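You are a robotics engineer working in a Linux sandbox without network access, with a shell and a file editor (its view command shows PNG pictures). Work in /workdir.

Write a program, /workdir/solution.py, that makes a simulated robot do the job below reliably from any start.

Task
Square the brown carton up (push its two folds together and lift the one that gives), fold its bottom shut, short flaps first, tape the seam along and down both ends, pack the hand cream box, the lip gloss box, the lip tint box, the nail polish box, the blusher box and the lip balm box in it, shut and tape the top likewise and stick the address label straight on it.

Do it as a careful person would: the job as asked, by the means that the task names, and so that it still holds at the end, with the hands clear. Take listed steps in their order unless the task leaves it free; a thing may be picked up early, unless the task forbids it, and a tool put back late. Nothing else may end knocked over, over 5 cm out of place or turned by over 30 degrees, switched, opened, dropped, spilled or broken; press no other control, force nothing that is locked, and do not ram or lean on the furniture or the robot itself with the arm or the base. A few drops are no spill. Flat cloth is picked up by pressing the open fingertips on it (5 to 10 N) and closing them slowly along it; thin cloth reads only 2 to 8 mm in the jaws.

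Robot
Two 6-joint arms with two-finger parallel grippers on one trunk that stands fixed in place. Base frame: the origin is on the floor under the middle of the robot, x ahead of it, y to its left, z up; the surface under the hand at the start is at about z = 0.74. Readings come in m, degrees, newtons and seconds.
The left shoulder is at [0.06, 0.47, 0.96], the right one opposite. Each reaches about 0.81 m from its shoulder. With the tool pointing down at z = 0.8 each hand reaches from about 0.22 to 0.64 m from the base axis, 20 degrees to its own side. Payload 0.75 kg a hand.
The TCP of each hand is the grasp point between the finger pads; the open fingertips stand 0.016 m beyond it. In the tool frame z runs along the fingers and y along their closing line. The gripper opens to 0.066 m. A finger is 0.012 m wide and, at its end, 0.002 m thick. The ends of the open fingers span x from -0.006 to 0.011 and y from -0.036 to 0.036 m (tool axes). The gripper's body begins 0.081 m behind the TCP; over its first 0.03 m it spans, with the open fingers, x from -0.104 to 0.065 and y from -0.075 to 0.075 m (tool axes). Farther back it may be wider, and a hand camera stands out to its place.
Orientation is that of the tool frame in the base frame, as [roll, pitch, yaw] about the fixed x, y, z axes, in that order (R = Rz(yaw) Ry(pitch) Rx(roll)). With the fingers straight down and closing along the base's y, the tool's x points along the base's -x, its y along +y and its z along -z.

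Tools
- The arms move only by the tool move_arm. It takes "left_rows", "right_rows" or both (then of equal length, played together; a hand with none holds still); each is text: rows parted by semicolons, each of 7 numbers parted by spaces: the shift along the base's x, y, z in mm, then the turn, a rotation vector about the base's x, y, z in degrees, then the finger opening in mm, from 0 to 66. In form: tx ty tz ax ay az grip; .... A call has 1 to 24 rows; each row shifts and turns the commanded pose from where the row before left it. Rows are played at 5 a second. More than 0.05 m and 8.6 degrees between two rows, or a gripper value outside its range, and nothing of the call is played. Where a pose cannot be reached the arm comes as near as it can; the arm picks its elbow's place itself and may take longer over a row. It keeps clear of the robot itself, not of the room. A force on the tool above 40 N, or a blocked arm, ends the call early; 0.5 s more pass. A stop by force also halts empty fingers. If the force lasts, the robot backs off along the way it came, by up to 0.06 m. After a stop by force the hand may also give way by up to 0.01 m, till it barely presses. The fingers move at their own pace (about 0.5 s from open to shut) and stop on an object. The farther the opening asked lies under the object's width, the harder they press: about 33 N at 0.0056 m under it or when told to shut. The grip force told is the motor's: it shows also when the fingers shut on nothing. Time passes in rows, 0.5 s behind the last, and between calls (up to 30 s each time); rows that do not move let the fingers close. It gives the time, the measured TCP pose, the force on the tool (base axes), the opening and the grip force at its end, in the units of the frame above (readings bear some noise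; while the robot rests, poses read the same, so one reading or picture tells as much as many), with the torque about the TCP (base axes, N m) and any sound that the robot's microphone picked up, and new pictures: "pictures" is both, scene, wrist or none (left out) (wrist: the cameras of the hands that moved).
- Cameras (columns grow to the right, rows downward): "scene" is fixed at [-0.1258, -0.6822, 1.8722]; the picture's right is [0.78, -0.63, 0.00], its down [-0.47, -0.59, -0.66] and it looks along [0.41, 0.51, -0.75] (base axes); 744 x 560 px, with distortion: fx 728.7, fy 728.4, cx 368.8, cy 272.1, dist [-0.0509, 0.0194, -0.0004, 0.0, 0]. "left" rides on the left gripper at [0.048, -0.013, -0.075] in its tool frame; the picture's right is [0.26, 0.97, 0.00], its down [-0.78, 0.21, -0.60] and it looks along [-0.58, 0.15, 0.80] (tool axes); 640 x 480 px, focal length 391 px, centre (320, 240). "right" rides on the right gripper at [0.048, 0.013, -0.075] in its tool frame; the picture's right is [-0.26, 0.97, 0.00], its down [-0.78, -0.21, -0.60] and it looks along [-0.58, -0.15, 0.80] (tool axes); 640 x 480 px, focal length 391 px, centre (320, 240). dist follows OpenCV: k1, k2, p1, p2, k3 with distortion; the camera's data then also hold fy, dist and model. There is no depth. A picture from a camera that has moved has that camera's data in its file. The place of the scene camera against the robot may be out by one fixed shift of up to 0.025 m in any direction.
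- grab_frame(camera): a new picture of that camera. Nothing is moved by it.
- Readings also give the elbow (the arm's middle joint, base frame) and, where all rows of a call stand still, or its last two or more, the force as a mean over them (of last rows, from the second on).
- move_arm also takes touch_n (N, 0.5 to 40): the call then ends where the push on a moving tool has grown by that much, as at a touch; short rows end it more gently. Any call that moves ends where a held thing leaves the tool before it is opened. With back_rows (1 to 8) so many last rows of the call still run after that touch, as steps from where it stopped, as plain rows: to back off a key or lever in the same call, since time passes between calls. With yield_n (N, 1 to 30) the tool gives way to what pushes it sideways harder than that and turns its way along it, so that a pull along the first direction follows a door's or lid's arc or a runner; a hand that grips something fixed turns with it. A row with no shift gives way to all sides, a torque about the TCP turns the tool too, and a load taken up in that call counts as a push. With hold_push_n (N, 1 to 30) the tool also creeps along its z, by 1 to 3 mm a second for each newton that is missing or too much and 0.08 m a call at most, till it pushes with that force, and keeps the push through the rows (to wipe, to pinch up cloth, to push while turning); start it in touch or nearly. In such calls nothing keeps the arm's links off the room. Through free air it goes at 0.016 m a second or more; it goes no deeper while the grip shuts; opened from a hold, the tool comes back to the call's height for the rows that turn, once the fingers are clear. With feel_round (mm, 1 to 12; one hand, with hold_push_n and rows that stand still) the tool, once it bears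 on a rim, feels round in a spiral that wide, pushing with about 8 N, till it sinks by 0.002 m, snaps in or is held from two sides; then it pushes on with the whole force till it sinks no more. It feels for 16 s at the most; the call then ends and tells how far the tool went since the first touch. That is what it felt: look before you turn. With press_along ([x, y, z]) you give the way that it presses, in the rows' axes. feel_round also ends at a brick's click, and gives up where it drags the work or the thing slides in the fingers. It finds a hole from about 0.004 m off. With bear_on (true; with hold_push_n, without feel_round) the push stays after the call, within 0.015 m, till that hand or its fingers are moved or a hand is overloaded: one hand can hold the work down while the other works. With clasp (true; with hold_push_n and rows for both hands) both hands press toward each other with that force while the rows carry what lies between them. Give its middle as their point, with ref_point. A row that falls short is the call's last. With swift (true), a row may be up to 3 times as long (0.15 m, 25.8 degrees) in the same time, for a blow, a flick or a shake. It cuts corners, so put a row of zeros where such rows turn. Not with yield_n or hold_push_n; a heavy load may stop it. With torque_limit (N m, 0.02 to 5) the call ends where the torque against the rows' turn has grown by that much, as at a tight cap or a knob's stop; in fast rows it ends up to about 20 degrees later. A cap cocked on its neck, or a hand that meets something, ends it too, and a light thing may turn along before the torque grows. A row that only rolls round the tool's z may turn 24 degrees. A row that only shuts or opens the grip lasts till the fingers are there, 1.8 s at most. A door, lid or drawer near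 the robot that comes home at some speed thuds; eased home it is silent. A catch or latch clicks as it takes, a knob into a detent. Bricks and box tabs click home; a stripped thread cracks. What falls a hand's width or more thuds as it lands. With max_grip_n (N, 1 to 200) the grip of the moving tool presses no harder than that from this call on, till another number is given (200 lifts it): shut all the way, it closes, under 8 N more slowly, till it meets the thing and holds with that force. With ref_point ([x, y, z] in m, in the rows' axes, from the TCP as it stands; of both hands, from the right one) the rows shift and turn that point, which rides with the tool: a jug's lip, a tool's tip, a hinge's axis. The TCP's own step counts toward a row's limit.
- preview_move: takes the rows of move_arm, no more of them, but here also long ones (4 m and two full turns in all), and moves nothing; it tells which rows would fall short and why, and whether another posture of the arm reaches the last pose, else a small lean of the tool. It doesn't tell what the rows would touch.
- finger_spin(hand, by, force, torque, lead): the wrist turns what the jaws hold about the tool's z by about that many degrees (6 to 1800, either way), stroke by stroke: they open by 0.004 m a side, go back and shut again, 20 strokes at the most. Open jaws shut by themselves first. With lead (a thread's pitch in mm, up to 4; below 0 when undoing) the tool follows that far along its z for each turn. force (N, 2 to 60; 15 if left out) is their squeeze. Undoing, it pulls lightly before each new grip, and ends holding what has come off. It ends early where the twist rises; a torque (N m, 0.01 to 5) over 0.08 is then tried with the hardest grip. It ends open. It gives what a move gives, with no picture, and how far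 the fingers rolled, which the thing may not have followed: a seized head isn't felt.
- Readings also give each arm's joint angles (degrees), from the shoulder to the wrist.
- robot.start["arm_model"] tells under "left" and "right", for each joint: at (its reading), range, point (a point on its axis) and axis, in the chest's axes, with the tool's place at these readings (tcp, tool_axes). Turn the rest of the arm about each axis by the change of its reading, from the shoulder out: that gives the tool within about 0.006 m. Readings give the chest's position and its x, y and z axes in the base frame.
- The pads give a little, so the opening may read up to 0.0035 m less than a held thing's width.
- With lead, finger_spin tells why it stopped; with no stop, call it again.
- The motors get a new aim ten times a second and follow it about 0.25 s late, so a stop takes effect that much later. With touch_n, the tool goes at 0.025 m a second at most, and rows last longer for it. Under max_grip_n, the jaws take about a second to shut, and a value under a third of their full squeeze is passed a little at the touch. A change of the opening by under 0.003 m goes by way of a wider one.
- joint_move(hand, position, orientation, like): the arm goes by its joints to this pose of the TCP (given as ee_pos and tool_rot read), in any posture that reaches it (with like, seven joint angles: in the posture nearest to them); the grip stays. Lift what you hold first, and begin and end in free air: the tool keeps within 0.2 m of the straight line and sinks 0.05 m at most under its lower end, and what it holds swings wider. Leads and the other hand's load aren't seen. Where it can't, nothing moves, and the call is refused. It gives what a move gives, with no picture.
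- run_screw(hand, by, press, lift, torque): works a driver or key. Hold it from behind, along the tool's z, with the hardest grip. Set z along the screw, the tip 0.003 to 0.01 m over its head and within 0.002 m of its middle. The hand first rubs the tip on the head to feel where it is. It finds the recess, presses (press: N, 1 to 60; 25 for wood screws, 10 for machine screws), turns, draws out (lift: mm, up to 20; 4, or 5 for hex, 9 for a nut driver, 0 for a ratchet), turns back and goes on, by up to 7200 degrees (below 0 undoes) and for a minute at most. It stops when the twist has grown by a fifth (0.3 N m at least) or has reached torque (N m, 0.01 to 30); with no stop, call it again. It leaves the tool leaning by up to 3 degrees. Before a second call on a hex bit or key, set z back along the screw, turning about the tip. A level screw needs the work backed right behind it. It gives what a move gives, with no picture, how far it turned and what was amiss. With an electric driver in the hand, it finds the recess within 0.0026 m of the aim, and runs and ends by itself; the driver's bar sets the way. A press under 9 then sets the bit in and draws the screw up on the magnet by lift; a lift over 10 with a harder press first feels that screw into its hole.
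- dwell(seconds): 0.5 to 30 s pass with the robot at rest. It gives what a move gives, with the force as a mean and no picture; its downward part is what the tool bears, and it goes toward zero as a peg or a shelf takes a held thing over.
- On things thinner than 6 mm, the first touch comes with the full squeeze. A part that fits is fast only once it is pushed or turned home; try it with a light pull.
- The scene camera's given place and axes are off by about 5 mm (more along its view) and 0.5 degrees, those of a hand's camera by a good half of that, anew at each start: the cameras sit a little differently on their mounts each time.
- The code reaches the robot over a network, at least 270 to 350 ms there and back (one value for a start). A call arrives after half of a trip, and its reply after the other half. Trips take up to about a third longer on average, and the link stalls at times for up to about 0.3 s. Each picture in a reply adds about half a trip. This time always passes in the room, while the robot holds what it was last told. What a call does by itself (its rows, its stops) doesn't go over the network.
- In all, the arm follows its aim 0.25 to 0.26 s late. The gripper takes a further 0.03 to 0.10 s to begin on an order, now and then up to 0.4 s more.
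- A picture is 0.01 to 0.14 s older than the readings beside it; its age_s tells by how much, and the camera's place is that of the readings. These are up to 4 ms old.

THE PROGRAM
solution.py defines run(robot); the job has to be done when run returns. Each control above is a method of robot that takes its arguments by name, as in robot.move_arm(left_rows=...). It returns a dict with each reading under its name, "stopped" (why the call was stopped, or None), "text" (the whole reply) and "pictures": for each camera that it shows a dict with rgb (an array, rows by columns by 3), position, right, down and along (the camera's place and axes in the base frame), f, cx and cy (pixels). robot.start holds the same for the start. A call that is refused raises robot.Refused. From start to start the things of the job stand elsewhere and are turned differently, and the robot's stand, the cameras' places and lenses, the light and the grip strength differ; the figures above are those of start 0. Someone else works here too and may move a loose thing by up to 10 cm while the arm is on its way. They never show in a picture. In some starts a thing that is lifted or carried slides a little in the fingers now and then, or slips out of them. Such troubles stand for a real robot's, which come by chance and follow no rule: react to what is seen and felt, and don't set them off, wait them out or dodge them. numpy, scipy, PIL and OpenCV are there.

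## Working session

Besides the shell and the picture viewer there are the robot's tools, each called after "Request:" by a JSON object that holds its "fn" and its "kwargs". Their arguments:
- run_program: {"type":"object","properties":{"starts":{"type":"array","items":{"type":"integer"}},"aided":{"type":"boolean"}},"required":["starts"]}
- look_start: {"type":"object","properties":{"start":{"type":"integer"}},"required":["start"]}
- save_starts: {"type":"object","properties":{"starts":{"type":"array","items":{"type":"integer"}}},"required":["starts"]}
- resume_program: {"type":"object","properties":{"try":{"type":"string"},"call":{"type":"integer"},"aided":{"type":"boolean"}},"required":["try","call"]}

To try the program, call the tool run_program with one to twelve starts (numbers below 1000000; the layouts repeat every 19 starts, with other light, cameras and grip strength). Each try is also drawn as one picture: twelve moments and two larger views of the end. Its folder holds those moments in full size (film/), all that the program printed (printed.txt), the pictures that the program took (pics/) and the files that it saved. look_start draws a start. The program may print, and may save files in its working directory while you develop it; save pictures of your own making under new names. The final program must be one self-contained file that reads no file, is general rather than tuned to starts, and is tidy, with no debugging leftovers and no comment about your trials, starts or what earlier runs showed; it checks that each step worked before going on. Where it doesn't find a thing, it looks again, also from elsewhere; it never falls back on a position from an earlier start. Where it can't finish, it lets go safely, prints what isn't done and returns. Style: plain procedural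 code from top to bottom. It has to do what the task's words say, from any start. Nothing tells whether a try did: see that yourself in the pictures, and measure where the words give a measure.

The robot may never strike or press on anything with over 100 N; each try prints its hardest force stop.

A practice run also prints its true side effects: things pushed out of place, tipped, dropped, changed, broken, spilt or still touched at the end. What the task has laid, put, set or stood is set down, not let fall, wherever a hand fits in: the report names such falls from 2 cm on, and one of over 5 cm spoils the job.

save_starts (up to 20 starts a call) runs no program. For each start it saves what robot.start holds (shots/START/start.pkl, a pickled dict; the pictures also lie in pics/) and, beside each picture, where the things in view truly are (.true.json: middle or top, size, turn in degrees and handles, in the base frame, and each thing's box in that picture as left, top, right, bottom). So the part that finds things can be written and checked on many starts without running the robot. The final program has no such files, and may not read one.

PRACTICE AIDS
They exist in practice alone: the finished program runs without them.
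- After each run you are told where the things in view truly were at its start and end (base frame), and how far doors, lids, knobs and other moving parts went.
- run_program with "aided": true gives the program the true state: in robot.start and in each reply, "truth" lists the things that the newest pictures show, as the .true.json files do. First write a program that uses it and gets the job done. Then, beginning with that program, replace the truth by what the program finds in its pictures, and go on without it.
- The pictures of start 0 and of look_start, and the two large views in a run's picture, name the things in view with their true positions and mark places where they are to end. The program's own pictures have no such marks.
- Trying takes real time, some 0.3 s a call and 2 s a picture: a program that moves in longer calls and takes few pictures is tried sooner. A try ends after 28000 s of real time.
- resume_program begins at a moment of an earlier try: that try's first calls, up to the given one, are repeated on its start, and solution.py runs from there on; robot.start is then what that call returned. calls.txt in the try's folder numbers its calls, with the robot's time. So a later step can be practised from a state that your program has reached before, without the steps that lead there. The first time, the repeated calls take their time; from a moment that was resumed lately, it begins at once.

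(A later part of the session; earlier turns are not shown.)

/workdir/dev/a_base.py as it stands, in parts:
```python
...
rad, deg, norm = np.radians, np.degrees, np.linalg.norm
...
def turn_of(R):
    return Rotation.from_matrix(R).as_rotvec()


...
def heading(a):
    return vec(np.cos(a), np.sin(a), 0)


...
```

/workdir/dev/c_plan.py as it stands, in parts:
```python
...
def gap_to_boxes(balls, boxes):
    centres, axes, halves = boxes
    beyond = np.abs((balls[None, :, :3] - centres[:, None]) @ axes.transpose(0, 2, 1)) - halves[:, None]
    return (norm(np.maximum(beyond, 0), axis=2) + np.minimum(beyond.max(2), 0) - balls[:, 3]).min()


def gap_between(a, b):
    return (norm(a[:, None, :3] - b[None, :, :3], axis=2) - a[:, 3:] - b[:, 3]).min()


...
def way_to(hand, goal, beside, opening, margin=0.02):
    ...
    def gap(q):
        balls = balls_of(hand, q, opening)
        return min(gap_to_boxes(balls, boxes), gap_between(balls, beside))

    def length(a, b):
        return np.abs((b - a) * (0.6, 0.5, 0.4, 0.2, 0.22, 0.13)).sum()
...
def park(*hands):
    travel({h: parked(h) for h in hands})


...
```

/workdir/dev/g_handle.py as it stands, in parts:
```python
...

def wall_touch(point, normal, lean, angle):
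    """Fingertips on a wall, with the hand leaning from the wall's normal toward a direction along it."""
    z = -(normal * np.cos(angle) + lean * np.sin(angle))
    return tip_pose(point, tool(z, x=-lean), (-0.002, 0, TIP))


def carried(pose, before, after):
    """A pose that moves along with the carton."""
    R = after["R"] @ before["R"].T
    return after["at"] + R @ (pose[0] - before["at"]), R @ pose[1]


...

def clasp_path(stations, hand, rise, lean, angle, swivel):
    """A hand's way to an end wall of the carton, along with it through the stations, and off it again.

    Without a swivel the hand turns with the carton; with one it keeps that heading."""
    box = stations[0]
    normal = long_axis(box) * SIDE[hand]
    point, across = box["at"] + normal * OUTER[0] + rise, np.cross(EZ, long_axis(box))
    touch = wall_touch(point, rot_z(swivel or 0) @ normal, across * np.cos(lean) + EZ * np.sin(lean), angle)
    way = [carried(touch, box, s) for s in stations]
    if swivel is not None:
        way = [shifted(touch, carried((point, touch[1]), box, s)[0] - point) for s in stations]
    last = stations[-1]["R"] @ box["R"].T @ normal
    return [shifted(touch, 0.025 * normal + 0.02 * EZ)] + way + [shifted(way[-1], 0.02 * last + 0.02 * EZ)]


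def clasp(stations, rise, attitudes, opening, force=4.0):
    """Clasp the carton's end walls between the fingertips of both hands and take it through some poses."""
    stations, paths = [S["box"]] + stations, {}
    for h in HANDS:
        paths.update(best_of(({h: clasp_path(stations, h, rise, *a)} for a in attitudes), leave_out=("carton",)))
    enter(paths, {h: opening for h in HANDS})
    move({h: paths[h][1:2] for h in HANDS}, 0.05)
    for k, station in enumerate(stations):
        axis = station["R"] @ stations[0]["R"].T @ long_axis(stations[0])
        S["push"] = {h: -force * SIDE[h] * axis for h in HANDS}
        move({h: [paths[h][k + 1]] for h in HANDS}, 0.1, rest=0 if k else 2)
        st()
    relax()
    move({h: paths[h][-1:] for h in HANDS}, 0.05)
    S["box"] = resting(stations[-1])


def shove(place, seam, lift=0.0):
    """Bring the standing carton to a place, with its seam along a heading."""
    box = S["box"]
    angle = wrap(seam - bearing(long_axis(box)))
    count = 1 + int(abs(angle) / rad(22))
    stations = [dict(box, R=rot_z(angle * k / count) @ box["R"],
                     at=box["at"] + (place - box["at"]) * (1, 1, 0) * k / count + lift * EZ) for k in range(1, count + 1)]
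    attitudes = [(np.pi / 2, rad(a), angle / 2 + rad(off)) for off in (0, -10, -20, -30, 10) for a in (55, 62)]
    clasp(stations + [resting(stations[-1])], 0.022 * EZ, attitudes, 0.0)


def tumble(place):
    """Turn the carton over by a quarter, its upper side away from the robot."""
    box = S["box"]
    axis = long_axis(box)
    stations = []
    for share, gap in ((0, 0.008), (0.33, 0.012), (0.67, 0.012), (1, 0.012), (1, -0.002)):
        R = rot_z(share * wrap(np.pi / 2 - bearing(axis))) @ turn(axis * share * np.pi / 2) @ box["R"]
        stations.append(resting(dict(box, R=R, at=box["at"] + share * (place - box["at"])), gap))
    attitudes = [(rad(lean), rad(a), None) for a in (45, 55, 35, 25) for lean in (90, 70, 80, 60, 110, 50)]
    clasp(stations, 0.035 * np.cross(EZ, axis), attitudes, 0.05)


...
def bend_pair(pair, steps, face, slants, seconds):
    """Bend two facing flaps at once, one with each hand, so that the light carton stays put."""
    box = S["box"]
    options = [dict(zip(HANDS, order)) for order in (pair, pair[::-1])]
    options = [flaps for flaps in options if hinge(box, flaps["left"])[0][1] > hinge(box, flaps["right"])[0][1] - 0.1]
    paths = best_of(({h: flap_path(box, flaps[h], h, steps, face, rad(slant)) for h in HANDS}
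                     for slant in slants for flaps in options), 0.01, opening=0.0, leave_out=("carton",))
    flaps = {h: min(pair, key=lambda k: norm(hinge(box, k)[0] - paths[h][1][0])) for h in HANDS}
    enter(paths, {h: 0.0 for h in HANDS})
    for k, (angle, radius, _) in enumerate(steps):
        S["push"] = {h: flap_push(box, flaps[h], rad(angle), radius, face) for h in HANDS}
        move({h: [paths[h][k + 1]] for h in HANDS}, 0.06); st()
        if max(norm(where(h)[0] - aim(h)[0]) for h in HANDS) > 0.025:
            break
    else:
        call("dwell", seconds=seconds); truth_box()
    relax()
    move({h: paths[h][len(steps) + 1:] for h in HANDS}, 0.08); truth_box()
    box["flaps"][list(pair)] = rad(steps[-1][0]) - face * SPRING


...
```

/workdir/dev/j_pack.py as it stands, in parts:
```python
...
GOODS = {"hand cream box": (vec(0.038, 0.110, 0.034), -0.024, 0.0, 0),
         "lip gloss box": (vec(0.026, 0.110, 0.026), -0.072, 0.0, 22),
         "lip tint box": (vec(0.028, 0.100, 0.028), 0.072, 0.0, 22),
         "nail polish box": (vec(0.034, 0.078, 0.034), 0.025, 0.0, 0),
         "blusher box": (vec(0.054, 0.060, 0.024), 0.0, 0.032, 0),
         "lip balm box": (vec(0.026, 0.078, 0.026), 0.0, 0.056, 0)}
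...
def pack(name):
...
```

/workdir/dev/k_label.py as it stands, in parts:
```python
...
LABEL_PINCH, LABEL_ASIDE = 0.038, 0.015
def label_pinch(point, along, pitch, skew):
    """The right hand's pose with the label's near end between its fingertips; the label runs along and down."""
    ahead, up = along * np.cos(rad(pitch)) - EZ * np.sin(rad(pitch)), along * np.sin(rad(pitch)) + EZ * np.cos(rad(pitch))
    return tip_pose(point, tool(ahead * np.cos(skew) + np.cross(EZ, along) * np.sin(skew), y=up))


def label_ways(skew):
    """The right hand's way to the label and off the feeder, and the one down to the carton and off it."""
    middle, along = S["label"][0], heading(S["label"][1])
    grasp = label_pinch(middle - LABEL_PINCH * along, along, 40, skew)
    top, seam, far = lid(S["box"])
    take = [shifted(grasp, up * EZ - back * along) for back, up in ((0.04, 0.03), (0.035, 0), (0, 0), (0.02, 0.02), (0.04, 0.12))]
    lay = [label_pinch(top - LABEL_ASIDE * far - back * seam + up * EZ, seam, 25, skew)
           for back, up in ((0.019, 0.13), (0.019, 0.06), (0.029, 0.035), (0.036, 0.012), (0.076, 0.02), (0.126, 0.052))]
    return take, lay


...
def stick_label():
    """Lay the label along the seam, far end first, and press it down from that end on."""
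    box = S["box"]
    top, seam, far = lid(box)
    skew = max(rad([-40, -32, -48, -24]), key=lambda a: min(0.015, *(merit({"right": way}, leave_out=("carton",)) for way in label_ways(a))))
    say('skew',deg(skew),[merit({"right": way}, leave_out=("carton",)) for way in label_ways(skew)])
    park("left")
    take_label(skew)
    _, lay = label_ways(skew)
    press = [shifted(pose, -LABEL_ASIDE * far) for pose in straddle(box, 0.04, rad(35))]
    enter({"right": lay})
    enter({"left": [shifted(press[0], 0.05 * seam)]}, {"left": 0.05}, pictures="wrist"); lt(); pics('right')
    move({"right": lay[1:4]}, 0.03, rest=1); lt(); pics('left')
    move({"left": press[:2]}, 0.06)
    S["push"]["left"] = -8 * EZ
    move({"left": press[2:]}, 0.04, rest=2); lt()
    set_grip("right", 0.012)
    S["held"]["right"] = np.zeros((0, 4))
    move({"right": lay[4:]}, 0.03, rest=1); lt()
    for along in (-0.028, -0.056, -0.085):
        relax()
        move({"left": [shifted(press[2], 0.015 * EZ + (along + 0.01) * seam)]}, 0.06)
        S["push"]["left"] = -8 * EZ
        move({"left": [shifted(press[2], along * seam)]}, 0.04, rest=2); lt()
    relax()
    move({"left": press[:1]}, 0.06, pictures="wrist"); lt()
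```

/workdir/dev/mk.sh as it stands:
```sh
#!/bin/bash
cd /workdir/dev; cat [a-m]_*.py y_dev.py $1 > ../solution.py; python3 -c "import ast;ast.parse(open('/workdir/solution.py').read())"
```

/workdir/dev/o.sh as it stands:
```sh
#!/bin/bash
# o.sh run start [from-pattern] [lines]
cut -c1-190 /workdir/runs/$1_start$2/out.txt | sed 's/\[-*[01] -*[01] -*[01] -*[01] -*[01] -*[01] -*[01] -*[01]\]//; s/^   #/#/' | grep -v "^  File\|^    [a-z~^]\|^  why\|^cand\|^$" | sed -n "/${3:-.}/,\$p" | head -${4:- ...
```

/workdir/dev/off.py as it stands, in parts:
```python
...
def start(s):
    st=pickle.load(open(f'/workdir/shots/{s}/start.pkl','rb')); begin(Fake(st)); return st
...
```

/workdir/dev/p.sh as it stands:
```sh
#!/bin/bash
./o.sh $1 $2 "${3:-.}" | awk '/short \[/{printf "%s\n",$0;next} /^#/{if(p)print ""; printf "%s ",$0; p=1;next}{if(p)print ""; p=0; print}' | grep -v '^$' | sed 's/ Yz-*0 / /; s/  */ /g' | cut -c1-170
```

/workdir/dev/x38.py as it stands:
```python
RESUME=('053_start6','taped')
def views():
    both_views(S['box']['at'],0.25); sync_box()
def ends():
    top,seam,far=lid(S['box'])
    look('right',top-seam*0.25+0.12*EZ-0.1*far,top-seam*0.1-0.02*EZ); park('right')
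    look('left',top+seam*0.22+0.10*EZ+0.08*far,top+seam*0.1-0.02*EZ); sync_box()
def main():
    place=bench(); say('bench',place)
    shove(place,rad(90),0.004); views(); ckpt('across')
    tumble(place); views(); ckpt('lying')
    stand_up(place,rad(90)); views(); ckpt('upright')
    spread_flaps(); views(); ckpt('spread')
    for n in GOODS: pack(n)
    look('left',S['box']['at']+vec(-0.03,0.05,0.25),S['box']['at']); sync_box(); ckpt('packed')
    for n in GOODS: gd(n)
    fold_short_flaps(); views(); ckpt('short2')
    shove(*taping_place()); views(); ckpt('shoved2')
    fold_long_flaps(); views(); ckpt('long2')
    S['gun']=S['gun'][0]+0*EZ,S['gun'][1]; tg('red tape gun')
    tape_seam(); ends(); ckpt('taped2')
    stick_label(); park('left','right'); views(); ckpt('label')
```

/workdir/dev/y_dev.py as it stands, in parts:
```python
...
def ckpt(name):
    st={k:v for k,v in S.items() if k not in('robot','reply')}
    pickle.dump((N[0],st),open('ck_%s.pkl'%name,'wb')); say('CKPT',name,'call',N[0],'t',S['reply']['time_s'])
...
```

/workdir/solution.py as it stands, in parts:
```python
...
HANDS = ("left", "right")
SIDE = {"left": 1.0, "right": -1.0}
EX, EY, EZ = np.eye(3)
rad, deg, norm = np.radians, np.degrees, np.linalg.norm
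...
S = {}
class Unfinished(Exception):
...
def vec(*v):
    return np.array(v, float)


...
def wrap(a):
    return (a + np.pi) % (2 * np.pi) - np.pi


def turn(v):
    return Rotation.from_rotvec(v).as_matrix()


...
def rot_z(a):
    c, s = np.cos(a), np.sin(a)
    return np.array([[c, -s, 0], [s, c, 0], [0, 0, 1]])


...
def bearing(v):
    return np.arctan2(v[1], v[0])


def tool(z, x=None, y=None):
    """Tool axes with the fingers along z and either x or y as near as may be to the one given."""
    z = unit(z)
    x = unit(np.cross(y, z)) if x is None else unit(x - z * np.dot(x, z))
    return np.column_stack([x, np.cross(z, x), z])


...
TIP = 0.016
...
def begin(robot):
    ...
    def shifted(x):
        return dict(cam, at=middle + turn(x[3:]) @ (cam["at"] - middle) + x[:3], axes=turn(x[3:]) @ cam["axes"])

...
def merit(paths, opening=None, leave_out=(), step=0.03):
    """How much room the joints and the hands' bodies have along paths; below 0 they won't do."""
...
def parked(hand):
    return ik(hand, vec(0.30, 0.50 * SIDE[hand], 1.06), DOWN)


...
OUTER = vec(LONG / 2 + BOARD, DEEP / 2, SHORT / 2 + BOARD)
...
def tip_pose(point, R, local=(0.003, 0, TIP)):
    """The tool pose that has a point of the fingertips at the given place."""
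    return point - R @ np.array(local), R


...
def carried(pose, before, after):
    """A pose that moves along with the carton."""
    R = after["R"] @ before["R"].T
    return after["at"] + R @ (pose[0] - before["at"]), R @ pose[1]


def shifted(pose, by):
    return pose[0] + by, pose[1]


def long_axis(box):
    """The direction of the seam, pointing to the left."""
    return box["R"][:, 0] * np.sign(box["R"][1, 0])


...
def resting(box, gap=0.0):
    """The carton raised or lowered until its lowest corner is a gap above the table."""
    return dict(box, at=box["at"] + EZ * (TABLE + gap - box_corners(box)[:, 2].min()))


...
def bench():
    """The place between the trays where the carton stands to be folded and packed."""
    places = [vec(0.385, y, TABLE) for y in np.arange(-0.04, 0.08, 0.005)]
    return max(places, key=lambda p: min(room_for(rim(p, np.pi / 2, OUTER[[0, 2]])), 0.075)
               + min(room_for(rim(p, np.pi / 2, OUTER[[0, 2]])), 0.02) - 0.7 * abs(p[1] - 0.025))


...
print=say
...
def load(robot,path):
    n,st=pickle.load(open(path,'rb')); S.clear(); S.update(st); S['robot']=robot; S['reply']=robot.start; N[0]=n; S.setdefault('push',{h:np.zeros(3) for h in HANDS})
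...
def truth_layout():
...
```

```bash
cd /workdir/dev; cat off.py; cat > lay.py <<'E'
"""offline: from lay import *; layout(k)"""
import pickle,json,sys
exec(compile(open('/workdir/solution.py').read(),'/workdir/solution.py','exec'),globals())
import builtins; print=builtins.print
say=lambda *a:0
MOCK=True
class Rb:
    def __init__(s,k): s.start=pickle.load(open(f'/workdir/shots/{k}/start.pkl','rb'))
def layout(k):
    begin(Rb(k)); A=json.load(open('/workdir/dev/all_things.json'))[str(k)]
    S['seen']={'address label':A['address label']}; truth_layout(); S['edge']=vec(0.25,0,0),EX
    for h in HANDS: S['q'][h]=parked(h)
def on_flaps(place,seam=np.pi/2):
    R=rot_z(seam)@np.column_stack([EX,-EZ,EY])
    return resting(dict(at=place*1.0,R=R,shear=np.pi/2,flaps=rad([90,90,90,90,0,0,0,0.])))
E
cat > z2.py <<'E'
from lay import *
def wall_touch(point, normal, lean, angle, flip=1):
    z = -(normal * np.cos(angle) + lean * np.sin(angle))
    return tip_pose(point, tool(z, x=-lean*flip), (0.003-0.005*flip, 0, TIP))
def cp(stations, hand, rise, lean, angle, flip):
    box = stations[0]
    normal = long_axis(box) * SIDE[hand]
    point, across = box["at"] + normal * OUTER[0] + rise, np.cross(EZ, long_axis(box))
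    touch = wall_touch(point, normal, across * np.cos(lean) + EZ * np.sin(lean), angle, flip)
    way = [carried(touch, box, s) for s in stations]
    last = stations[-1]["R"] @ box["R"].T @ normal
    return [shifted(touch, 0.025 * normal + 0.02 * EZ)] + way + [shifted(way[-1], 0.02 * last + 0.02 * EZ)]
for k in (6,13,16,1,4,8,9,12,18):
    layout(k); b=bench(); print(k,b[:2])
    for dx0,dx1,seam in ((0,0,90),(-0.02,-0.02,90),(0.03,0.03,90),(0.03,-0.02,90),(-0.02,0.03,90)):
        box=S['box']=on_flaps(b+dx0*EX,rad(seam)); place=b+dx1*EX
        axis=long_axis(box); stations=[box]
        for share, gap in ((0, 0.008), (0.33, 0.012), (0.67, 0.012), (1, 0.012), (1, -0.002)):
            R = rot_z(share * wrap(np.pi / 2 - bearing(axis))) @ turn(axis * share * np.pi / 2) @ box["R"]
            stations.append(resting(dict(box, R=R, at=box["at"] + share * (place - box["at"])), gap))
        o=[]
        for h in HANDS:
            r=sorted(((round(merit({h:cp(stations,h,0.045*np.cross(EZ,axis),rad(l),rad(a),f)},leave_out=('carton',),step=0.1),3),l,a,f) for l in (30,45,60,70,80,90) for a in (25,35,45,55,62) for f in (1,-1)),reverse=True)
            o.append(r[:2])
        print('  ',dx0,dx1,seam,str(o).replace('np.float64',''))
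E
timeout 500 python3 z2.py
```

```text
import pickle,json,time,sys,glob
for f in sorted(glob.glob("/workdir/dev/[a-m]_*.py")): exec(open(f).read())
np.set_printoptions(precision=4,suppress=True,linewidth=200)
class Fake:
    def __init__(s,st): s.start=st
def start(s):
    st=pickle.load(open(f'/workdir/shots/{s}/start.pkl','rb')); begin(Fake(st)); return st
def draw_boxes(shot,boxes,cam=None,col=(0,255,0),im=None):
    cam=cam or camera(shot); im=shot['rgb'].copy() if im is None else im
    i,l,a=edge_samples(boxes[2],0.004); P=on_boxes(boxes,i,l); k=(first_hit(boxes,cam['at'],P)>0.995)&((P-cam['at'])@cam['axes'][:,2]>0.02)
    for u in project(cam,P[k]):
        x,y=int(round(u[0])),int(round(u[1]))
        if 0<=x<im.shape[1] and 0<=y<im.shape[0]: im[y,x]=col
    return im
def sheet(ims,cols=3,size=(640,480),out='/tmp/m.png'):
    ims=[cv2.resize(i,size,interpolation=cv2.INTER_AREA) for i in ims]
    while len(ims)%cols: ims.append(ims[0]*0)
    cv2.imwrite(out,np.vstack([np.hstack(ims[k:k+cols]) for k in range(0,len(ims),cols)])[...,::-1])
def load_run(run):
    """log entries by call number, with a function to rebuild shots"""
    d=glob.glob('/workdir/runs/%s*'%run)[0]; L={e['n']:e for e in pickle.load(open(d+'/log.pkl','rb'))}
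    def shot(n,c):
        e=L[n]; S['offset']=e['offset']; S['mount']=e['mount']
        pic=dict(e['pics'][c],rgb=cv2.imread('%s/p%03d_%s.png'%(d,n,c))[...,::-1].copy())
        S['reply']=dict(e['r'],pictures={c:pic})
        return shot_of(c,S['reply'])
    return L,shot
6 [0.385 0.065]
   0 0 90 [[((0.036), 60, 35, -1), ((0.031), 70, 35, -1)], [((0.013), 30, 62, 1), ((0.01), 45, 62, 1)]]
   -0.02 -0.02 90 [[((0.035), 70, 35, -1), ((0.031), 70, 45, -1)], [((0.012), 45, 62, 1), ((0.009), 45, 25, -1)]]
   0.03 0.03 90 [[((0.038), 45, 35, -1), ((0.031), 60, 35, -1)], [((0.014), 45, 35, -1), ((0.011), 30, 62, 1)]]
   0.03 -0.02 90 [[((0.042), 60, 35, -1), ((0.038), 45, 35, -1)], [((0.014), 45, 35, -1), ((0.012), 30, 62, 1)]]
   -0.02 0.03 90 [[((0.03), 60, 35, -1), ((0.026), 60, 45, -1)], [((0.009), 60, 35, -1), ((0.007), 30, 62, 1)]]
13 [0.385 0.055]
   0 0 90 [[((0.037), 60, 35, -1), ((0.031), 70, 35, -1)], [((0.012), 30, 62, 1), ((0.008), 60, 45, -1)]]
   -0.02 -0.02 90 [[((0.035), 70, 35, -1), ((0.032), 60, 35, -1)], [((0.01), 45, 62, 1), ((0.008), 60, 35, -1)]]
   0.03 0.03 90 [[((0.039), 45, 35, -1), ((0.03), 60, 35, -1)], [((0.014), 45, 35, -1), ((0.01), 60, 45, -1)]]
   0.03 -0.02 90 [[((0.041), 60, 35, -1), ((0.039), 45, 35, -1)], [((0.016), 45, 35, -1), ((0.01), 60, 45, -1)]]
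   -0.02 0.03 90 [[((0.03), 60, 35, -1), ((0.025), 60, 45, -1)], [((0.008), 60, 35, -1), ((0.007), 30, 62, 1)]]
16 [0.385 0.075]
   0 0 90 [[((0.035), 60, 35, -1), ((0.032), 70, 35, -1)], [((0.015), 30, 62, 1), ((0.011), 45, 62, 1)]]
   -0.02 -0.02 90 [[((0.035), 70, 35, -1), ((0.03), 70, 45, -1)], [((0.013), 45, 62, 1), ((0.01), 90, 25, 1)]]
   0.03 0.03 90 [[((0.037), 45, 35, -1), ((0.032), 60, 35, -1)], [((0.012), 60, 35, -1), ((0.012), 45, 35, -1)]]
   0.03 -0.02 90 [[((0.042), 60, 35, -1), ((0.037), 45, 35, -1)], [((0.013), 30, 62, 1), ((0.012), 70, 45, 1)]]
   -0.02 0.03 90 [[((0.029), 60, 35, -1), ((0.027), 60, 45, -1)], [((0.012), 60, 35, -1), ((0.008), 45, 25, -1)]]
1 [0.385 0.025]
   0 0 90 [[((0.04), 45, 25, -1), ((0.035), 60, 35, -1)], [((0.03), 60, 35, -1), ((0.029), 70, 25, -1)]]
   -0.02 -0.02 90 [[((0.037), 60, 35, -1), ((0.035), 60, 25, -1)], [((0.037), 60, 25, -1), ((0.034), 60, 35, -1)]]
   0.03 0.03 90 [[((0.039), 45, 25, -1), ((0.038), 30, 25, -1)], [((0.023), 60, 35, -1), ((0.023), 45, 35, -1)]]
   0.03 -0.02 90 [[((0.044), 45, 25, -1), ((0.042), 30, 25, -1)], [((0.034), 60, 35, -1), ((0.028), 70, 35, -1)]]
   -0.02 0.03 90 [[((0.032), 60, 25, -1), ((0.032), 45, 25, -1)], [((0.026), 60, 25, -1), ((0.023), 70, 25, -1)]]
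4 [0.385 0.025]
   0 0 90 [[((0.04), 45, 25, -1), ((0.037), 60, 25, -1)], [((0.013), 60, 45, -1), ((0.011), 45, 35, -1)]]
   -0.02 -0.02 90 [[((0.039), 60, 25, -1), ((0.037), 60, 35, -1)], [((0.011), 60, 45, -1), ((0.009), 70, 45, 1)]]
   0.03 0.03 90 [[((0.036), 45, 35, -1), ((0.033), 45, 25, -1)], [((0.018), 45, 35, -1), ((0.016), 60, 45, -1)]]
   0.03 -0.02 90 [[((0.04), 30, 25, -1), ((0.039), 60, 35, -1)], [((0.023), 45, 35, -1), ((0.016), 60, 45, -1)]]
   -0.02 0.03 90 [[((0.032), 60, 25, -1), ((0.032), 45, 25, -1)], [((0.012), 60, 45, -1), ((0.008), 60, 35, -1)]]
8 [ 0.385 -0.04 ]
   0 0 90 [[((0.029), 45, 25, -1), ((0.028), 60, 35, -1)], [((0.038), 60, 25, -1), ((0.037), 45, 25, -1)]]
   -0.02 -0.02 90 [[((0.033), 60, 35, -1), ((0.027), 60, 25, -1)], [((0.037), 70, 25, -1), ((0.036), 60, 25, -1)]]
   0.03 0.03 90 [[((0.029), 45, 25, -1), ((0.024), 60, 25, -1)], [((0.031), 45, 35, -1), ((0.029), 60, 35, -1)]]
   0.03 -0.02 90 [[((0.033), 60, 35, -1), ((0.029), 45, 25, -1)], [((0.04), 60, 35, -1), ((0.04), 45, 35, -1)]]
   -0.02 0.03 90 [[((0.025), 45, 25, -1), ((0.024), 60, 25, -1)], [((0.033), 60, 25, -1), ((0.031), 45, 25, -1)]]
9 [ 0.385 -0.015]
   0 0 90 [[((0.031), 60, 35, -1), ((0.029), 45, 25, -1)], [((0.041), 45, 25, -1), ((0.037), 60, 25, -1)]]
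   -0.02 -0.02 90 [[((0.035), 60, 35, -1), ((0.028), 70, 35, -1)], [((0.039), 60, 25, -1), ((0.038), 60, 35, -1)]]
   0.03 0.03 90 [[((0.029), 45, 25, -1), ((0.027), 60, 25, -1)], [((0.039), 30, 25, -1), ((0.038), 45, 25, -1)]]
   0.03 -0.02 90 [[((0.035), 60, 35, -1), ((0.028), 70, 35, -1)], [((0.047), 45, 25, -1), ((0.04), 60, 25, -1)]]
   -0.02 0.03 90 [[((0.029), 45, 25, -1), ((0.027), 60, 25, -1)], [((0.032), 45, 25, -1), ((0.031), 60, 25, -1)]]
12 [0.385 0.03 ]
   0 0 90 [[((0.039), 45, 25, -1), ((0.038), 60, 25, -1)], [((0.012), 60, 45, -1), ((0.01), 45, 35, -1)]]
   -0.02 -0.02 90 [[((0.038), 60, 25, -1), ((0.037), 70, 25, -1)], [((0.02), 80, 35, -1), ((0.02), 60, 35, -1)]]
   0.03 0.03 90 [[((0.043), 30, 25, -1), ((0.039), 45, 25, -1)], [((0.022), 45, 35, -1), ((0.015), 60, 45, -1)]]
   0.03 -0.02 90 [[((0.048), 45, 25, -1), ((0.043), 30, 25, -1)], [((0.022), 45, 35, -1), ((0.02), 80, 35, -1)]]
   -0.02 0.03 90 [[((0.032), 60, 25, -1), ((0.032), 45, 25, -1)], [((0.011), 60, 45, -1), ((0.008), 60, 35, -1)]]
18 [0.385 0.025]
   0 0 90 [[((0.035), 60, 35, -1), ((0.029), 45, 25, -1)], [((0.021), 60, 35, -1), ((0.017), 70, 45, -1)]]
   -0.02 -0.02 90 [[((0.037), 60, 35, -1), ((0.033), 70, 35, -1)], [((0.02), 60, 35, -1), ((0.015), 70, 45, -1)]]
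   0.03 0.03 90 [[((0.036), 45, 35, -1), ((0.028), 60, 35, -1)], [((0.017), 60, 35, -1), ((0.016), 60, 45, -1)]]
   0.03 -0.02 90 [[((0.039), 60, 35, -1), ((0.036), 45, 35, -1)], [((0.023), 45, 35, -1), ((0.02), 70, 45, -1)]]
   -0.02 0.03 90 [[((0.028), 60, 35, -1), ((0.028), 45, 25, -1)], [((0.017), 60, 35, -1), ((0.015), 70, 35, -1)]]
```

```bash
cd /workdir/dev; python3 - <<'E'
s=open('g_handle.py').read()
s=s.replace('''def wall_touch(point, normal, lean, angle):''','''def wall_touch(point, normal, lean, angle, flip):''')
s=s.replace('''tool(z, x=-lean), (-0.002, 0, TIP))''','''tool(z, x=-flip * lean), (0.003 - 0.005 * flip, 0, TIP))''')
s=s.replace('''def clasp_path(stations, hand, rise, lean, angle, swivel):''','''def clasp_path(stations, hand, rise, lean, angle, flip, swivel):''')
s=s.replace('''across * np.cos(lean) + EZ * np.sin(lean), angle)''','''across * np.cos(lean) + EZ * np.sin(lean), angle, flip)''')
s=s.replace('''(np.pi / 2, rad(a), angle / 2 + rad(off))''','''(np.pi / 2, rad(a), 1, angle / 2 + rad(off))''')
s=s.replace('''    attitudes = [(rad(lean), rad(a), None) for a in (45, 55, 35, 25) for lean in (90, 70, 80, 60, 110, 50)]
    clasp(stations, 0.035 * np.cross(EZ, axis), attitudes, 0.05)''','''    attitudes = [(rad(lean), rad(a), flip, None) for flip in (-1, 1) for a in (35, 45, 25) for lean in (60, 45, 70, 80)]
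    clasp(stations, 0.043 * np.cross(EZ, axis), attitudes, 0.04)''')
open('g_handle.py','w').write(s)
s=open('x38.py').read()
s=s.replace("shove(place,rad(90),0.004)","shove(place+0.03*EX,rad(90),0.004)")
open('x38.py','w').write(s)
E
./mk.sh x38.py; timeout 100 python3 mock.py | grep -v '^ *#\|hold gamma\|^roll\|no gun' | tail -50
```

```text
CKPT lying call 185 t 53.4
CKPT upright call 197 t 81.2
CKPT spread call 220 t 150.3
hand cream box [ 0.018 -1.     0.016 -1.     0.004 -1.    -0.008 -1.   ]
    hand cream box [342 149 745] yaw -89.0 tilt 0 w 0.0
    hand cream box [342 149 745] yaw -89.0 tilt 0 w 0.046
lip gloss box [ 0.006 -1.     0.006 -1.    -0.006 -1.    -0.018 -1.   ]
    lip gloss box [417 150 745] yaw -89.0 tilt 0 w 0.0
    lip gloss box [417 150 745] yaw -89.0 tilt 0 w 0.034
lip tint box [ 0.008  0.008  0.008 -0.009 -0.004 -0.027 -0.016 -0.026]
    lip tint box [269 8 745] yaw -89.0 tilt 0 w 0.0
    lip tint box [269 8 745] yaw -89.0 tilt 0 w 0.036
nail polish box [ 0.018 -1.     0.016  0.     0.004 -0.019 -0.008 -0.025]
    nail polish box [267 148 745] yaw -89.0 tilt 0 w 0.0
    nail polish box [267 148 745] yaw -89.0 tilt 0 w 0.042
blusher box [ 0.034 -1.     0.027 -1.     0.009 -1.    -1.    -1.   ]
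    blusher box [344 9 745] yaw -89.0 tilt 0 w 0.0
    blusher box [344 9 745] yaw -89.0 tilt 0 w 0.062
lip balm box [ 0.038 -1.     0.027 -1.     0.008 -1.    -1.    -1.   ]
    lip balm box [419 10 745] yaw -89.0 tilt 0 w 0.0
    lip balm box [419 10 745] yaw -89.0 tilt 0 w 0.034
CKPT packed call 275 t 285.6
    hand cream box [342 149 745] yaw -89.0 tilt 0 w 0.066
    lip gloss box [417 150 745] yaw -89.0 tilt 0 w 0.066
    lip tint box [269 8 745] yaw -89.0 tilt 0 w 0.066
    nail polish box [267 148 745] yaw -89.0 tilt 0 w 0.066
    blusher box [344 9 745] yaw -89.0 tilt 0 w 0.066
    lip balm box [419 10 745] yaw -89.0 tilt 0 w 0.066
CKPT short2 call 290 t 325.2
taping place [0.37  0.006 0.74 ] 150.0 0.015589321397279088
CKPT shoved2 call 300 t 344.8
CKPT long2 call 314 t 389.1
    red tape gun None
CKPT ready1 call 325 t 424.3
heard 
CKPT taped2 call 372 t 536.2
skew -48.00000000000001 [np.float64(-0.004517419697146231), np.float64(0.004482888338000861)]
   label #377 s/f/h [-198 -288 -19] yaw -80.0 seam 150 tilt 0 [0.819, 0.821] w 0.03
   label #379 s/f/h [-198 -288 -19] yaw -80.0 seam 150 tilt 0 [0.819, 0.821] w 0.0
   label #382 s/f/h [-198 -288 -19] yaw -80.0 seam 150 tilt 0 [0.819, 0.821] w 0.0
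   label #384 s/f/h [-198 -288 -19] yaw -80.0 seam 150 tilt 0 [0.819, 0.821] w 0.0
   label #387 s/f/h [-198 -288 -19] yaw -80.0 seam 150 tilt 0 [0.819, 0.821] w 0.0
   label #389 s/f/h [-198 -288 -19] yaw -80.0 seam 150 tilt 0 [0.819, 0.821] w 0.012
   label #391 s/f/h [-198 -288 -19] yaw -80.0 seam 150 tilt 0 [0.819, 0.821] w 0.012
   label #393 s/f/h [-198 -288 -19] yaw -80.0 seam 150 tilt 0 [0.819, 0.821] w 0.012
   label #395 s/f/h [-198 -288 -19] yaw -80.0 seam 150 tilt 0 [0.819, 0.821] w 0.012
   label #396 s/f/h [-198 -288 -19] yaw -80.0 seam 150 tilt 0 [0.819, 0.821] w 0.012
CKPT label call 399 t 617.7
CKPT end call 399 t 617.7
```

```bash
cd /workdir/dev; cat > z3.py <<'E'
from lay import *
for k in range(19):
    layout(k); middle, along = S["label"][0], heading(S["label"][1]); o=[]
    for pitch in (32,40,48,56):
        r=[]
        for skew in (-20,-30,-40,-50,-60,20,30,40):
            grasp = label_pinch(middle - LABEL_PINCH * along, along, pitch, rad(skew))
            take = [shifted(grasp, up * EZ - back * along) for back, up in ((0.03, 0.03), (0.03, 0), (0, 0), (0.02, 0.02), (0.03, 0.12))]
            r.append((int(1000*merit({'right':take},step=0.1)),skew))
        o.append(sorted(r,reverse=True)[:2])
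    print(k,middle[:2],int(deg(S['label'][1])),o)
E
timeout 300 python3 z3.py
```

```text
0 [ 0.429 -0.448] 4 [[(29, 40), (18, -40)], [(32, 40), (21, 30)], [(37, 40), (26, 30)], [(42, 40), (32, 30)]]
1 [ 0.475 -0.433] -15 [[(18, -20), (16, 40)], [(20, 40), (16, 30)], [(26, 40), (22, 30)], [(32, 40), (27, 30)]]
2 [ 0.409 -0.494] -3 [[(18, -40), (14, 40)], [(15, 40), (7, 30)], [(19, 40), (16, 30)], [(28, 40), (26, 30)]]
3 [ 0.386 -0.393] -4 [[(9, -50), (-2, -40)], [(8, -50), (4, -60)], [(-2, 40), (-1000, 30)], [(9, 40), (3, 30)]]
4 [ 0.415 -0.383] 3 [[(17, -40), (12, -50)], [(14, 40), (6, 30)], [(20, 40), (11, 30)], [(25, 40), (18, 30)]]
5 [ 0.419 -0.431] 0 [[(20, -40), (16, 40)], [(19, 40), (9, 30)], [(24, 40), (15, 30)], [(30, 40), (21, 30)]]
6 [ 0.393 -0.34 ] 10 [[(8, 40), (-1, -50)], [(12, 40), (4, -60)], [(17, 40), (8, 30)], [(22, 40), (15, 30)]]
7 [ 0.41  -0.451] 3 [[(23, 40), (12, -50)], [(25, 40), (15, 30)], [(28, 40), (20, 30)], [(35, 40), (26, 30)]]
8 [ 0.397 -0.551] -2 [[(12, -50), (3, 40)], [(4, 40), (4, -60)], [(9, 20), (8, 40)], [(25, 20), (22, 30)]]
9 [ 0.419 -0.53 ] -10 [[(19, -40), (18, 40)], [(18, 40), (13, 30)], [(22, 40), (21, 30)], [(31, 40), (28, 30)]]
10 [ 0.417 -0.552] 0 [[(26, 40), (16, 30)], [(26, 40), (18, 30)], [(30, 40), (25, 30)], [(38, 40), (37, 30)]]
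11 [ 0.441 -0.398] 5 [[(25, 40), (17, -40)], [(29, 40), (19, 30)], [(34, 40), (24, 30)], [(40, 40), (31, 30)]]
12 [ 0.46  -0.359] 2 [[(22, 40), (17, -20)], [(26, 40), (19, 30)], [(32, 40), (25, 30)], [(38, 40), (33, 30)]]
13 [ 0.383 -0.331] 0 [[(0, -50), (-4, -60)], [(4, -60), (0, -50)], [(-1, 40), (-1000, 30)], [(8, 40), (5, 30)]]
14 [ 0.381 -0.437] -3 [[(2, -50), (-4, -60)], [(4, -60), (2, -50)], [(0, 30), (-5, 40)], [(8, 40), (7, 30)]]
15 [ 0.408 -0.446] -3 [[(17, -40), (12, 40)], [(14, 40), (5, 30)], [(18, 40), (10, 30)], [(25, 40), (17, 30)]]
16 [ 0.391 -0.328] -9 [[(12, -50), (9, -40)], [(7, -40), (6, -50)], [(-2, 40), (-1000, 30)], [(5, 40), (-1000, 30)]]
17 [ 0.393 -0.436] -1 [[(11, -50), (1, 40)], [(6, -50), (4, -60)], [(6, 40), (5, 30)], [(17, 40), (13, 30)]]
18 [ 0.369 -0.4  ] -4 [[(-4, -60), (-7, -50)], [(4, -60), (-8, -50)], [(-1000, 40), (-1000, 30)], [(3, 40), (-1000, 30)]]
```

```bash
cd /workdir/dev; sed -i 's/rad(\[-40, -32, -48, -24\])/rad([-40, -47, -54, -60, -32, -24])/; s/((0.04, 0.03), (0.035, 0), (0, 0), (0.02, 0.02), (0.04, 0.12))/((0.03, 0.03), (0.03, 0), (0, 0), (0.02, 0.02), (0.03, 0.12))/' k_label.py; ./mk.sh x38.py; timeout 100 python3 mock.py | grep 'skew\|CKPT\|Trace\|Error' | tail -5
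```

```text
CKPT ready1 call 325 t 424.3
CKPT taped2 call 372 t 536.2
skew -54.0 [np.float64(0.003596883050205291), np.float64(0.0007848211475663322)]
CKPT label call 399 t 616.7
CKPT end call 399 t 616.7
```

Request:
{"fn": "resume_program", "kwargs": {"try": "053_start6", "call": 163, "aided": true}}

```text
start 6: the program ran to its end; ended at 625 s after 62 calls; force stops 0; side effects: pc cream is still touched; picture: runs/054_start6/film.png
truly, at the start (base frame, m): brown carton middle [0.393, 0.153, 0.742], turned -88.0 degrees; hand cream box middle [0.533, 0.43, 0.762], turned -89.0 degrees; brown carton inside top [0.351, 0.152, 0.813], turned -88.0 degrees; lip gloss box middle [0.531, 0.505, 0.758], turned -89.0 degrees; lip tint box middle [0.394, 0.352, 0.759], turned -89.0 degrees; nail polish box middle [0.534, 0.355, 0.762], turned -89.0 degrees; blusher box middle [0.393, 0.427, 0.757], turned -89.0 degrees; lip balm box middle [0.391, 0.502, 0.758], turned -89.0 degrees; address label middle [0.393, -0.34, 0.82], turned -80.0 degrees; brown carton back bottom flap middle [0.314, 0.01, 0.751], turned to 0.0 degrees (shut 90.0, open 0.0); brown carton back wall middle [0.398, 0.013, 0.751], turned to 178.0 degrees (shut 90.0, open 0.0); brown carton front bottom flap middle [0.309, 0.15, 0.742], turned to 0.0 degrees (shut 90.0, open 0.0); brown carton left bottom flap middle [0.312, 0.181, 0.748], turned to 0.0 degrees (shut 90.0, open 0.0); brown carton left wall middle [0.392, 0.183, 0.748], turned to 2.0 degrees (shut 90.0, open 0.0); brown carton back top flap middle [0.481, 0.016, 0.751], turned to 0.0 degrees (shut 90.0, open 0.0); white goods tray middle [0.463, 0.429, 0.746], turned -89.0 degrees
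truly, at the end (base frame, m): brown carton middle [0.454, 0.067, 0.79], turned -90.0 degrees; hand cream box middle [0.398, 0.055, 0.925], turned -89.0 degrees; brown carton inside top [0.382, 0.067, 0.748], turned -90.0 degrees; lip gloss box middle [0.531, 0.505, 0.758], turned -89.0 degrees; lip tint box middle [0.394, 0.352, 0.759], turned -89.0 degrees; nail polish box middle [0.534, 0.355, 0.762], turned -89.0 degrees; blusher box middle [0.393, 0.427, 0.757], turned -89.0 degrees; lip balm box middle [0.391, 0.502, 0.758], turned -89.0 degrees; address label middle [0.393, -0.34, 0.82], turned -80.0 degrees; brown carton front top flap middle [0.488, 0.067, 0.848], turned to -73.1 degrees (shut 90.0, open 0.0); brown carton right top flap middle [0.383, -0.07, 0.845], turned to -71.6 degrees (shut 90.0, open 0.0); brown carton back top flap middle [0.276, 0.065, 0.847], turned to -76.2 degrees (shut 90.0, open 0.0); brown carton left top flap middle [0.382, 0.202, 0.845], turned to -71.8 degrees (shut 90.0, open 0.0); brown carton back wall middle [0.31, 0.065, 0.79], turned to 90.6 degrees (shut 90.0, open 0.0); brown carton right wall middle [0.382, -0.036, 0.79], turned to 89.4 degrees (shut 90.0, open 0.0); brown carton left wall middle [0.382, 0.168, 0.79], turned to 89.4 degrees (shut 90.0, open 0.0)
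truly, parts that move: brown carton back bottom flap turns from 90 (shut) to 0 (open) degrees: 0 at the start, -3.1 to 90.4 on the way, 90 at the end; brown carton back wall turns from 90 (shut) to 0 (open) degrees: 178 at the start, 87.4 to 178 on the way, 90.6 at the end; brown carton front bottom flap turns from 90 (shut) to 0 (open) degrees: 0 at the start, -0.1 to 90.3 on the way, 90 at the end; brown carton left bottom flap turns from 90 (shut) to 0 (open) degrees: 0 at the start, 0 to 90.1 on the way, 89.7 at the end; brown carton left wall turns from 90 (shut) to 0 (open) degrees: 2 at the start, 2 to 92.6 on the way, 89.4 at the end; brown carton back top flap turns from 90 (shut) to 0 (open) degrees: 0 at the start, -127.7 to 0.8 on the way, -76.2 at the end; brown carton right bottom flap turns from 90 (shut) to 0 (open) degrees: 82.9 at the start, 82.7 to 90 on the way, 89.7 at the end; brown carton right wall turns from 90 (shut) to 0 (open) degrees: 90.1 at the start, 87.2 to 92.6 on the way, 89.4 at the end
```

```bash
cd /workdir/dev; ./p.sh 054 6 | grep -v 'hold gamma\|^\[.*heard' | cut -c1-130 | head -190
```

```text
bench [0.385 0.06 0.74 ]
#166 l[-2 -2 1] r[2 -4 -5] box [359 9 859] X-27/-0 Yz-90 sh89 [90 90 90 90 0 -1 -0 -1] 
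#167 l[-2 -1 -3] r[2 -3 -7] box [377 25 859] X-46/-0 Yz-90 sh89 [90 90 90 90 0 -1 -0 -1] 
#168 l[-3 -0 -2] r[3 -4 -5] box [394 41 859] X-65/-0 Yz-90 sh89 [90 90 90 90 0 -1 -0 -1] 
#169 l[-2 0 -1] r[7 -7 -6] box [416 57 859] X-84/-0 Yz-90 sh89 [90 90 90 90 0 -1 -0 -1] 
#170 l[-0 0 1] r[6 -7 -7] box [417 57 859] X-84/-0 Yz-90 sh89 [90 90 90 90 0 -1 -0 -1] 
#173 box [417 57 859] X-84/-0 Yz-90 sh89 [90 90 90 90 0 -1 -0 -1] 
CKPT across call 173 t 480.4
#177 l[1 2 0] r[2 -3 -1] box [419 57 859] X-84/0 Yz-90 sh89 [90 90 90 90 0 -1 -0 -1] 
#178 l[0 1 -2] r[2 -2 -4] box [419 57 865] X-84/-0 Yz-90 sh89 [90 90 90 90 0 -1 -0 -1] 
#179 l[-0 2 -3] r[0 -3 -5] box [403 57 879] X-86/-0 Yz-50 sh89 [90 90 90 90 0 -1 -0 -1] 
#180 l[1 2 -0] r[-0 -3 -1] box [376 58 863] X-87/-0 Yz-6 sh89 [90 90 90 90 0 -1 -0 -1] 
#181 l[1 3 1] r[1 -3 1] box [364 59 827] X-89/-0 Yz23 sh89 [90 90 90 90 0 -1 -0 -1] 
#182 l[4 4 6] r[5 -3 7] box [365 60 826] X-89/0 Yz23 sh89 [90 90 90 90 0 -1 -0 -1] 
#185 box [316 60 814] X-88/0 sh89 [90 90 90 90 0 -1 -0 -1] 
CKPT lying call 185 t 512.2
#189 l[0 -3 5] r[-1 -1 1] box [319 58 813] X-88/0 sh89 [90 90 90 90 -6 -1 1 -1] 
#190 l[0 1 -2] r[-1 -1 1] box [351 62 828] X-87/-0 Yz32 sh89 [90 90 90 90 -2 -1 1 -1] 
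#191 l[0 1 1] r[-1 -1 1] box [369 63 823] X-88/-1 Yz60 sh89 [90 90 90 90 -2 -1 1 -1] 
#192 l[1 2 2] r[-1 -1 1] box [388 63 801] X-89/-1 Yz87 sh89 [90 90 90 90 -2 -1 1 -1] 
#193 l[3 1 6] r[-1 -1 1] box [388 61 790] X-90/-0 Yz90 sh89 [90 90 90 90 1 -1 1 -1] 
#197 box [388 61 790] X-90/-0 Yz90 sh89 [90 90 90 90 0 -1 1 -1] 
CKPT upright call 197 t 542.0
#200 l[0 -2 2] r[2 -0 -2] box [388 61 790] X-90/-0 Yz90 sh89 [90 90 90 90 0 -1 1 -1] 
#201 l[1 -1 -2] r[1 1 -4] box [387 60 790] X-90/0 Yz90 sh89 [90 90 90 90 0 -2 1 -2] 
#202 l[-2 -5 0] r[-3 5 -1] box [387 60 790] X-90/0 Yz90 sh89 [90 90 90 90 0 -24 1 -25] 
#203 l[-2 -6 0] r[-4 7 -0] box [387 60 790] X-90/-0 Yz90 sh89 [90 90 90 90 0 -56 1 -56] 
#204 l[-2 -6 2] r[-4 7 3] box [387 60 790] X-90/0 Yz90 sh89 [90 90 90 90 0 -87 1 -88] 
#205 l[-1 -5 2] r[-2 6 4] box [387 60 790] X-89/0 Yz90 sh89 [90 90 90 90 0 -119 1 -120] 
#206 box [387 60 790] X-89/-0 Yz90 sh89 [90 90 90 90 0 -121 1 -121] 
#207 box [387 60 790] X-89/-0 Yz90 sh89 [90 90 90 90 0 -72 1 -72] 
#211 l[-0 -1 2] r[-2 1 2] box [387 60 790] X-89/-0 Yz90 sh89 [90 90 90 90 0 -72 1 -72] 
#212 l[-3 -1 0] r[2 -1 -5] box [387 60 790] X-90/0 Yz90 sh89 [90 90 90 90 -2 -72 -2 -72] 
#213 l[-3 -2 1] r[12 -5 -3] box [387 61 790] X-91/-0 Yz90 sh89 [90 90 90 90 -29 -72 -20 -72] 
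#214 l[-6 -5 0] r[23 -7 3] box [387 61 790] X-91/-0 Yz90 sh89 [90 90 90 90 -58 -72 -42 -72] 
#215 l[-8 -6 1] r[12 -2 2] box [387 61 790] X-91/0 Yz90 sh89 [90 90 90 90 -90 -72 -90 -72] 
#216 l[-7 -7 2] r[13 -2 3] box [387 61 790] X-91/-0 Yz90 sh89 [90 90 90 90 -121 -72 -127 -72] 
#217 box [387 61 790] X-91/0 Yz90 sh89 [90 90 90 90 -123 -72 -128 -72] 
#218 box [386 64 790] X-90/-0 Yz90 sh89 [90 90 90 90 -73 -72 -76 -72] 
#220 box [386 64 790] X-90/-0 Yz90 sh89 [90 90 90 90 -73 -72 -76 -72] 
CKPT spread call 220 t 612.6
hand cream box [ 0.019 -1. 0.016 -1. 0.005 -1. -0.007 -1. ]
[225] left hand out of reach, approached as far as the arm can: row 12 (row 12: the arm would meet the other arm; short by 0.018 m
Traceback (most recent call last):
<run_path>.Unfinished: a hand was stopped on its way
CKPT end call 225 t 624.9
```

```bash
cd /workdir/dev; python3 - <<'E'
s=open('g_handle.py').read()
a=s.index('def clasp_path'); b=s.index('def clasp(')
s=s[:a]+'''def clasp_path(stations, hand, rise, lean, angle, flip, swivel, share):
    """A hand's way to an end wall of the carton, along with it through the stations, and off it again.

    The hand is swivelled off the wall's normal and follows a share of the carton's turn."""
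    box = stations[0]
    normal = long_axis(box) * SIDE[hand]
    point, across = box["at"] + normal * OUTER[0] + rise, np.cross(EZ, long_axis(box))
    lean = across * np.cos(lean) + EZ * np.sin(lean)
    R = tool(-rot_z(swivel) @ normal * np.cos(angle) - lean * np.sin(angle), x=-flip * lean)
    way = [tip_pose(carried((point, R), box, s)[0], turn(share * turn_of(s["R"] @ box["R"].T)) @ R, (0.003 - 0.005 * flip, 0, TIP))
           for s in stations]
    last = stations[-1]["R"] @ box["R"].T @ normal
    return [shifted(way[0], 0.025 * normal + 0.02 * EZ)] + way + [shifted(way[-1], 0.02 * last + 0.02 * EZ)]


'''+s[b:]
a=s.index('def wall_touch'); b=s.index('def carried')
s=s[:a]+s[b:]
s=s.replace("angle / 2 + rad(off))","angle / 2 + rad(off), 0)")
s=s.replace('''    """Turn the carton over by a quarter, its upper side away from the robot."""''','''    """Turn the carton over by a quarter, its upper side away from the robot.

    Its own weight swings it round between the fingertips, so the hands turn less than it does."""''')
s=s.replace("(rad(lean), rad(a), flip, None) for flip in (-1, 1) for a in (35, 45, 25) for lean in (60, 45, 70, 80)]","(rad(lean), rad(a), flip, 0, 0.7) for a in (45, 35, 55) for lean in (90, 75, 60, 45) for flip in (1, -1)]")
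s=s.replace("clasp(stations, 0.043 * np.cross(EZ, axis), attitudes, 0.04)","clasp(stations, 0.038 * np.cross(EZ, axis), attitudes, 0.04)")
s=s.replace("for h in HANDS) > 0.025:","for h in HANDS) > 0.035:")
open('g_handle.py','w').write(s)
s=open('c_plan.py').read()
s=s.replace("return min(gap_to_boxes(balls, boxes), gap_between(balls, beside))\n\n    def length","return min(gap_to_boxes(balls, boxes), gap_between(balls, beside) - 0.02)\n\n    def length")
open('c_plan.py','w').write(s)
s=open('x38.py').read()
s=s.replace("RESUME=('053_start6','taped')","RESUME=('054_start6','across')").replace("    shove(place+0.03*EX,rad(90),0.004); views(); ckpt('across')\n","")
s=s.replace("    for n in GOODS: pack(n)","    park('right')\n    for n in GOODS: pack(n)")
open('x38.py','w').write(s)
E
grep -n wall_touch *.py | grep -v '^z\|^x'; ./mk.sh x38.py; timeout 100 python3 mock.py | grep 'skew\|CKPT\|Trace\|Error\|Unfin\|way' | tail -15
```

```text
CKPT lying call 184 t 24.1
CKPT upright call 195 t 49.4
CKPT spread call 218 t 118.3
CKPT packed call 274 t 259.9
CKPT short2 call 289 t 299.5
CKPT shoved2 call 299 t 319.5
CKPT long2 call 313 t 363.8
CKPT ready1 call 324 t 399.0
CKPT taped2 call 371 t 510.9
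skew -54.0 [np.float64(0.003596883050205291), np.float64(0.0007848212583288425)]
CKPT label call 398 t 591.4
CKPT end call 398 t 591.4
```

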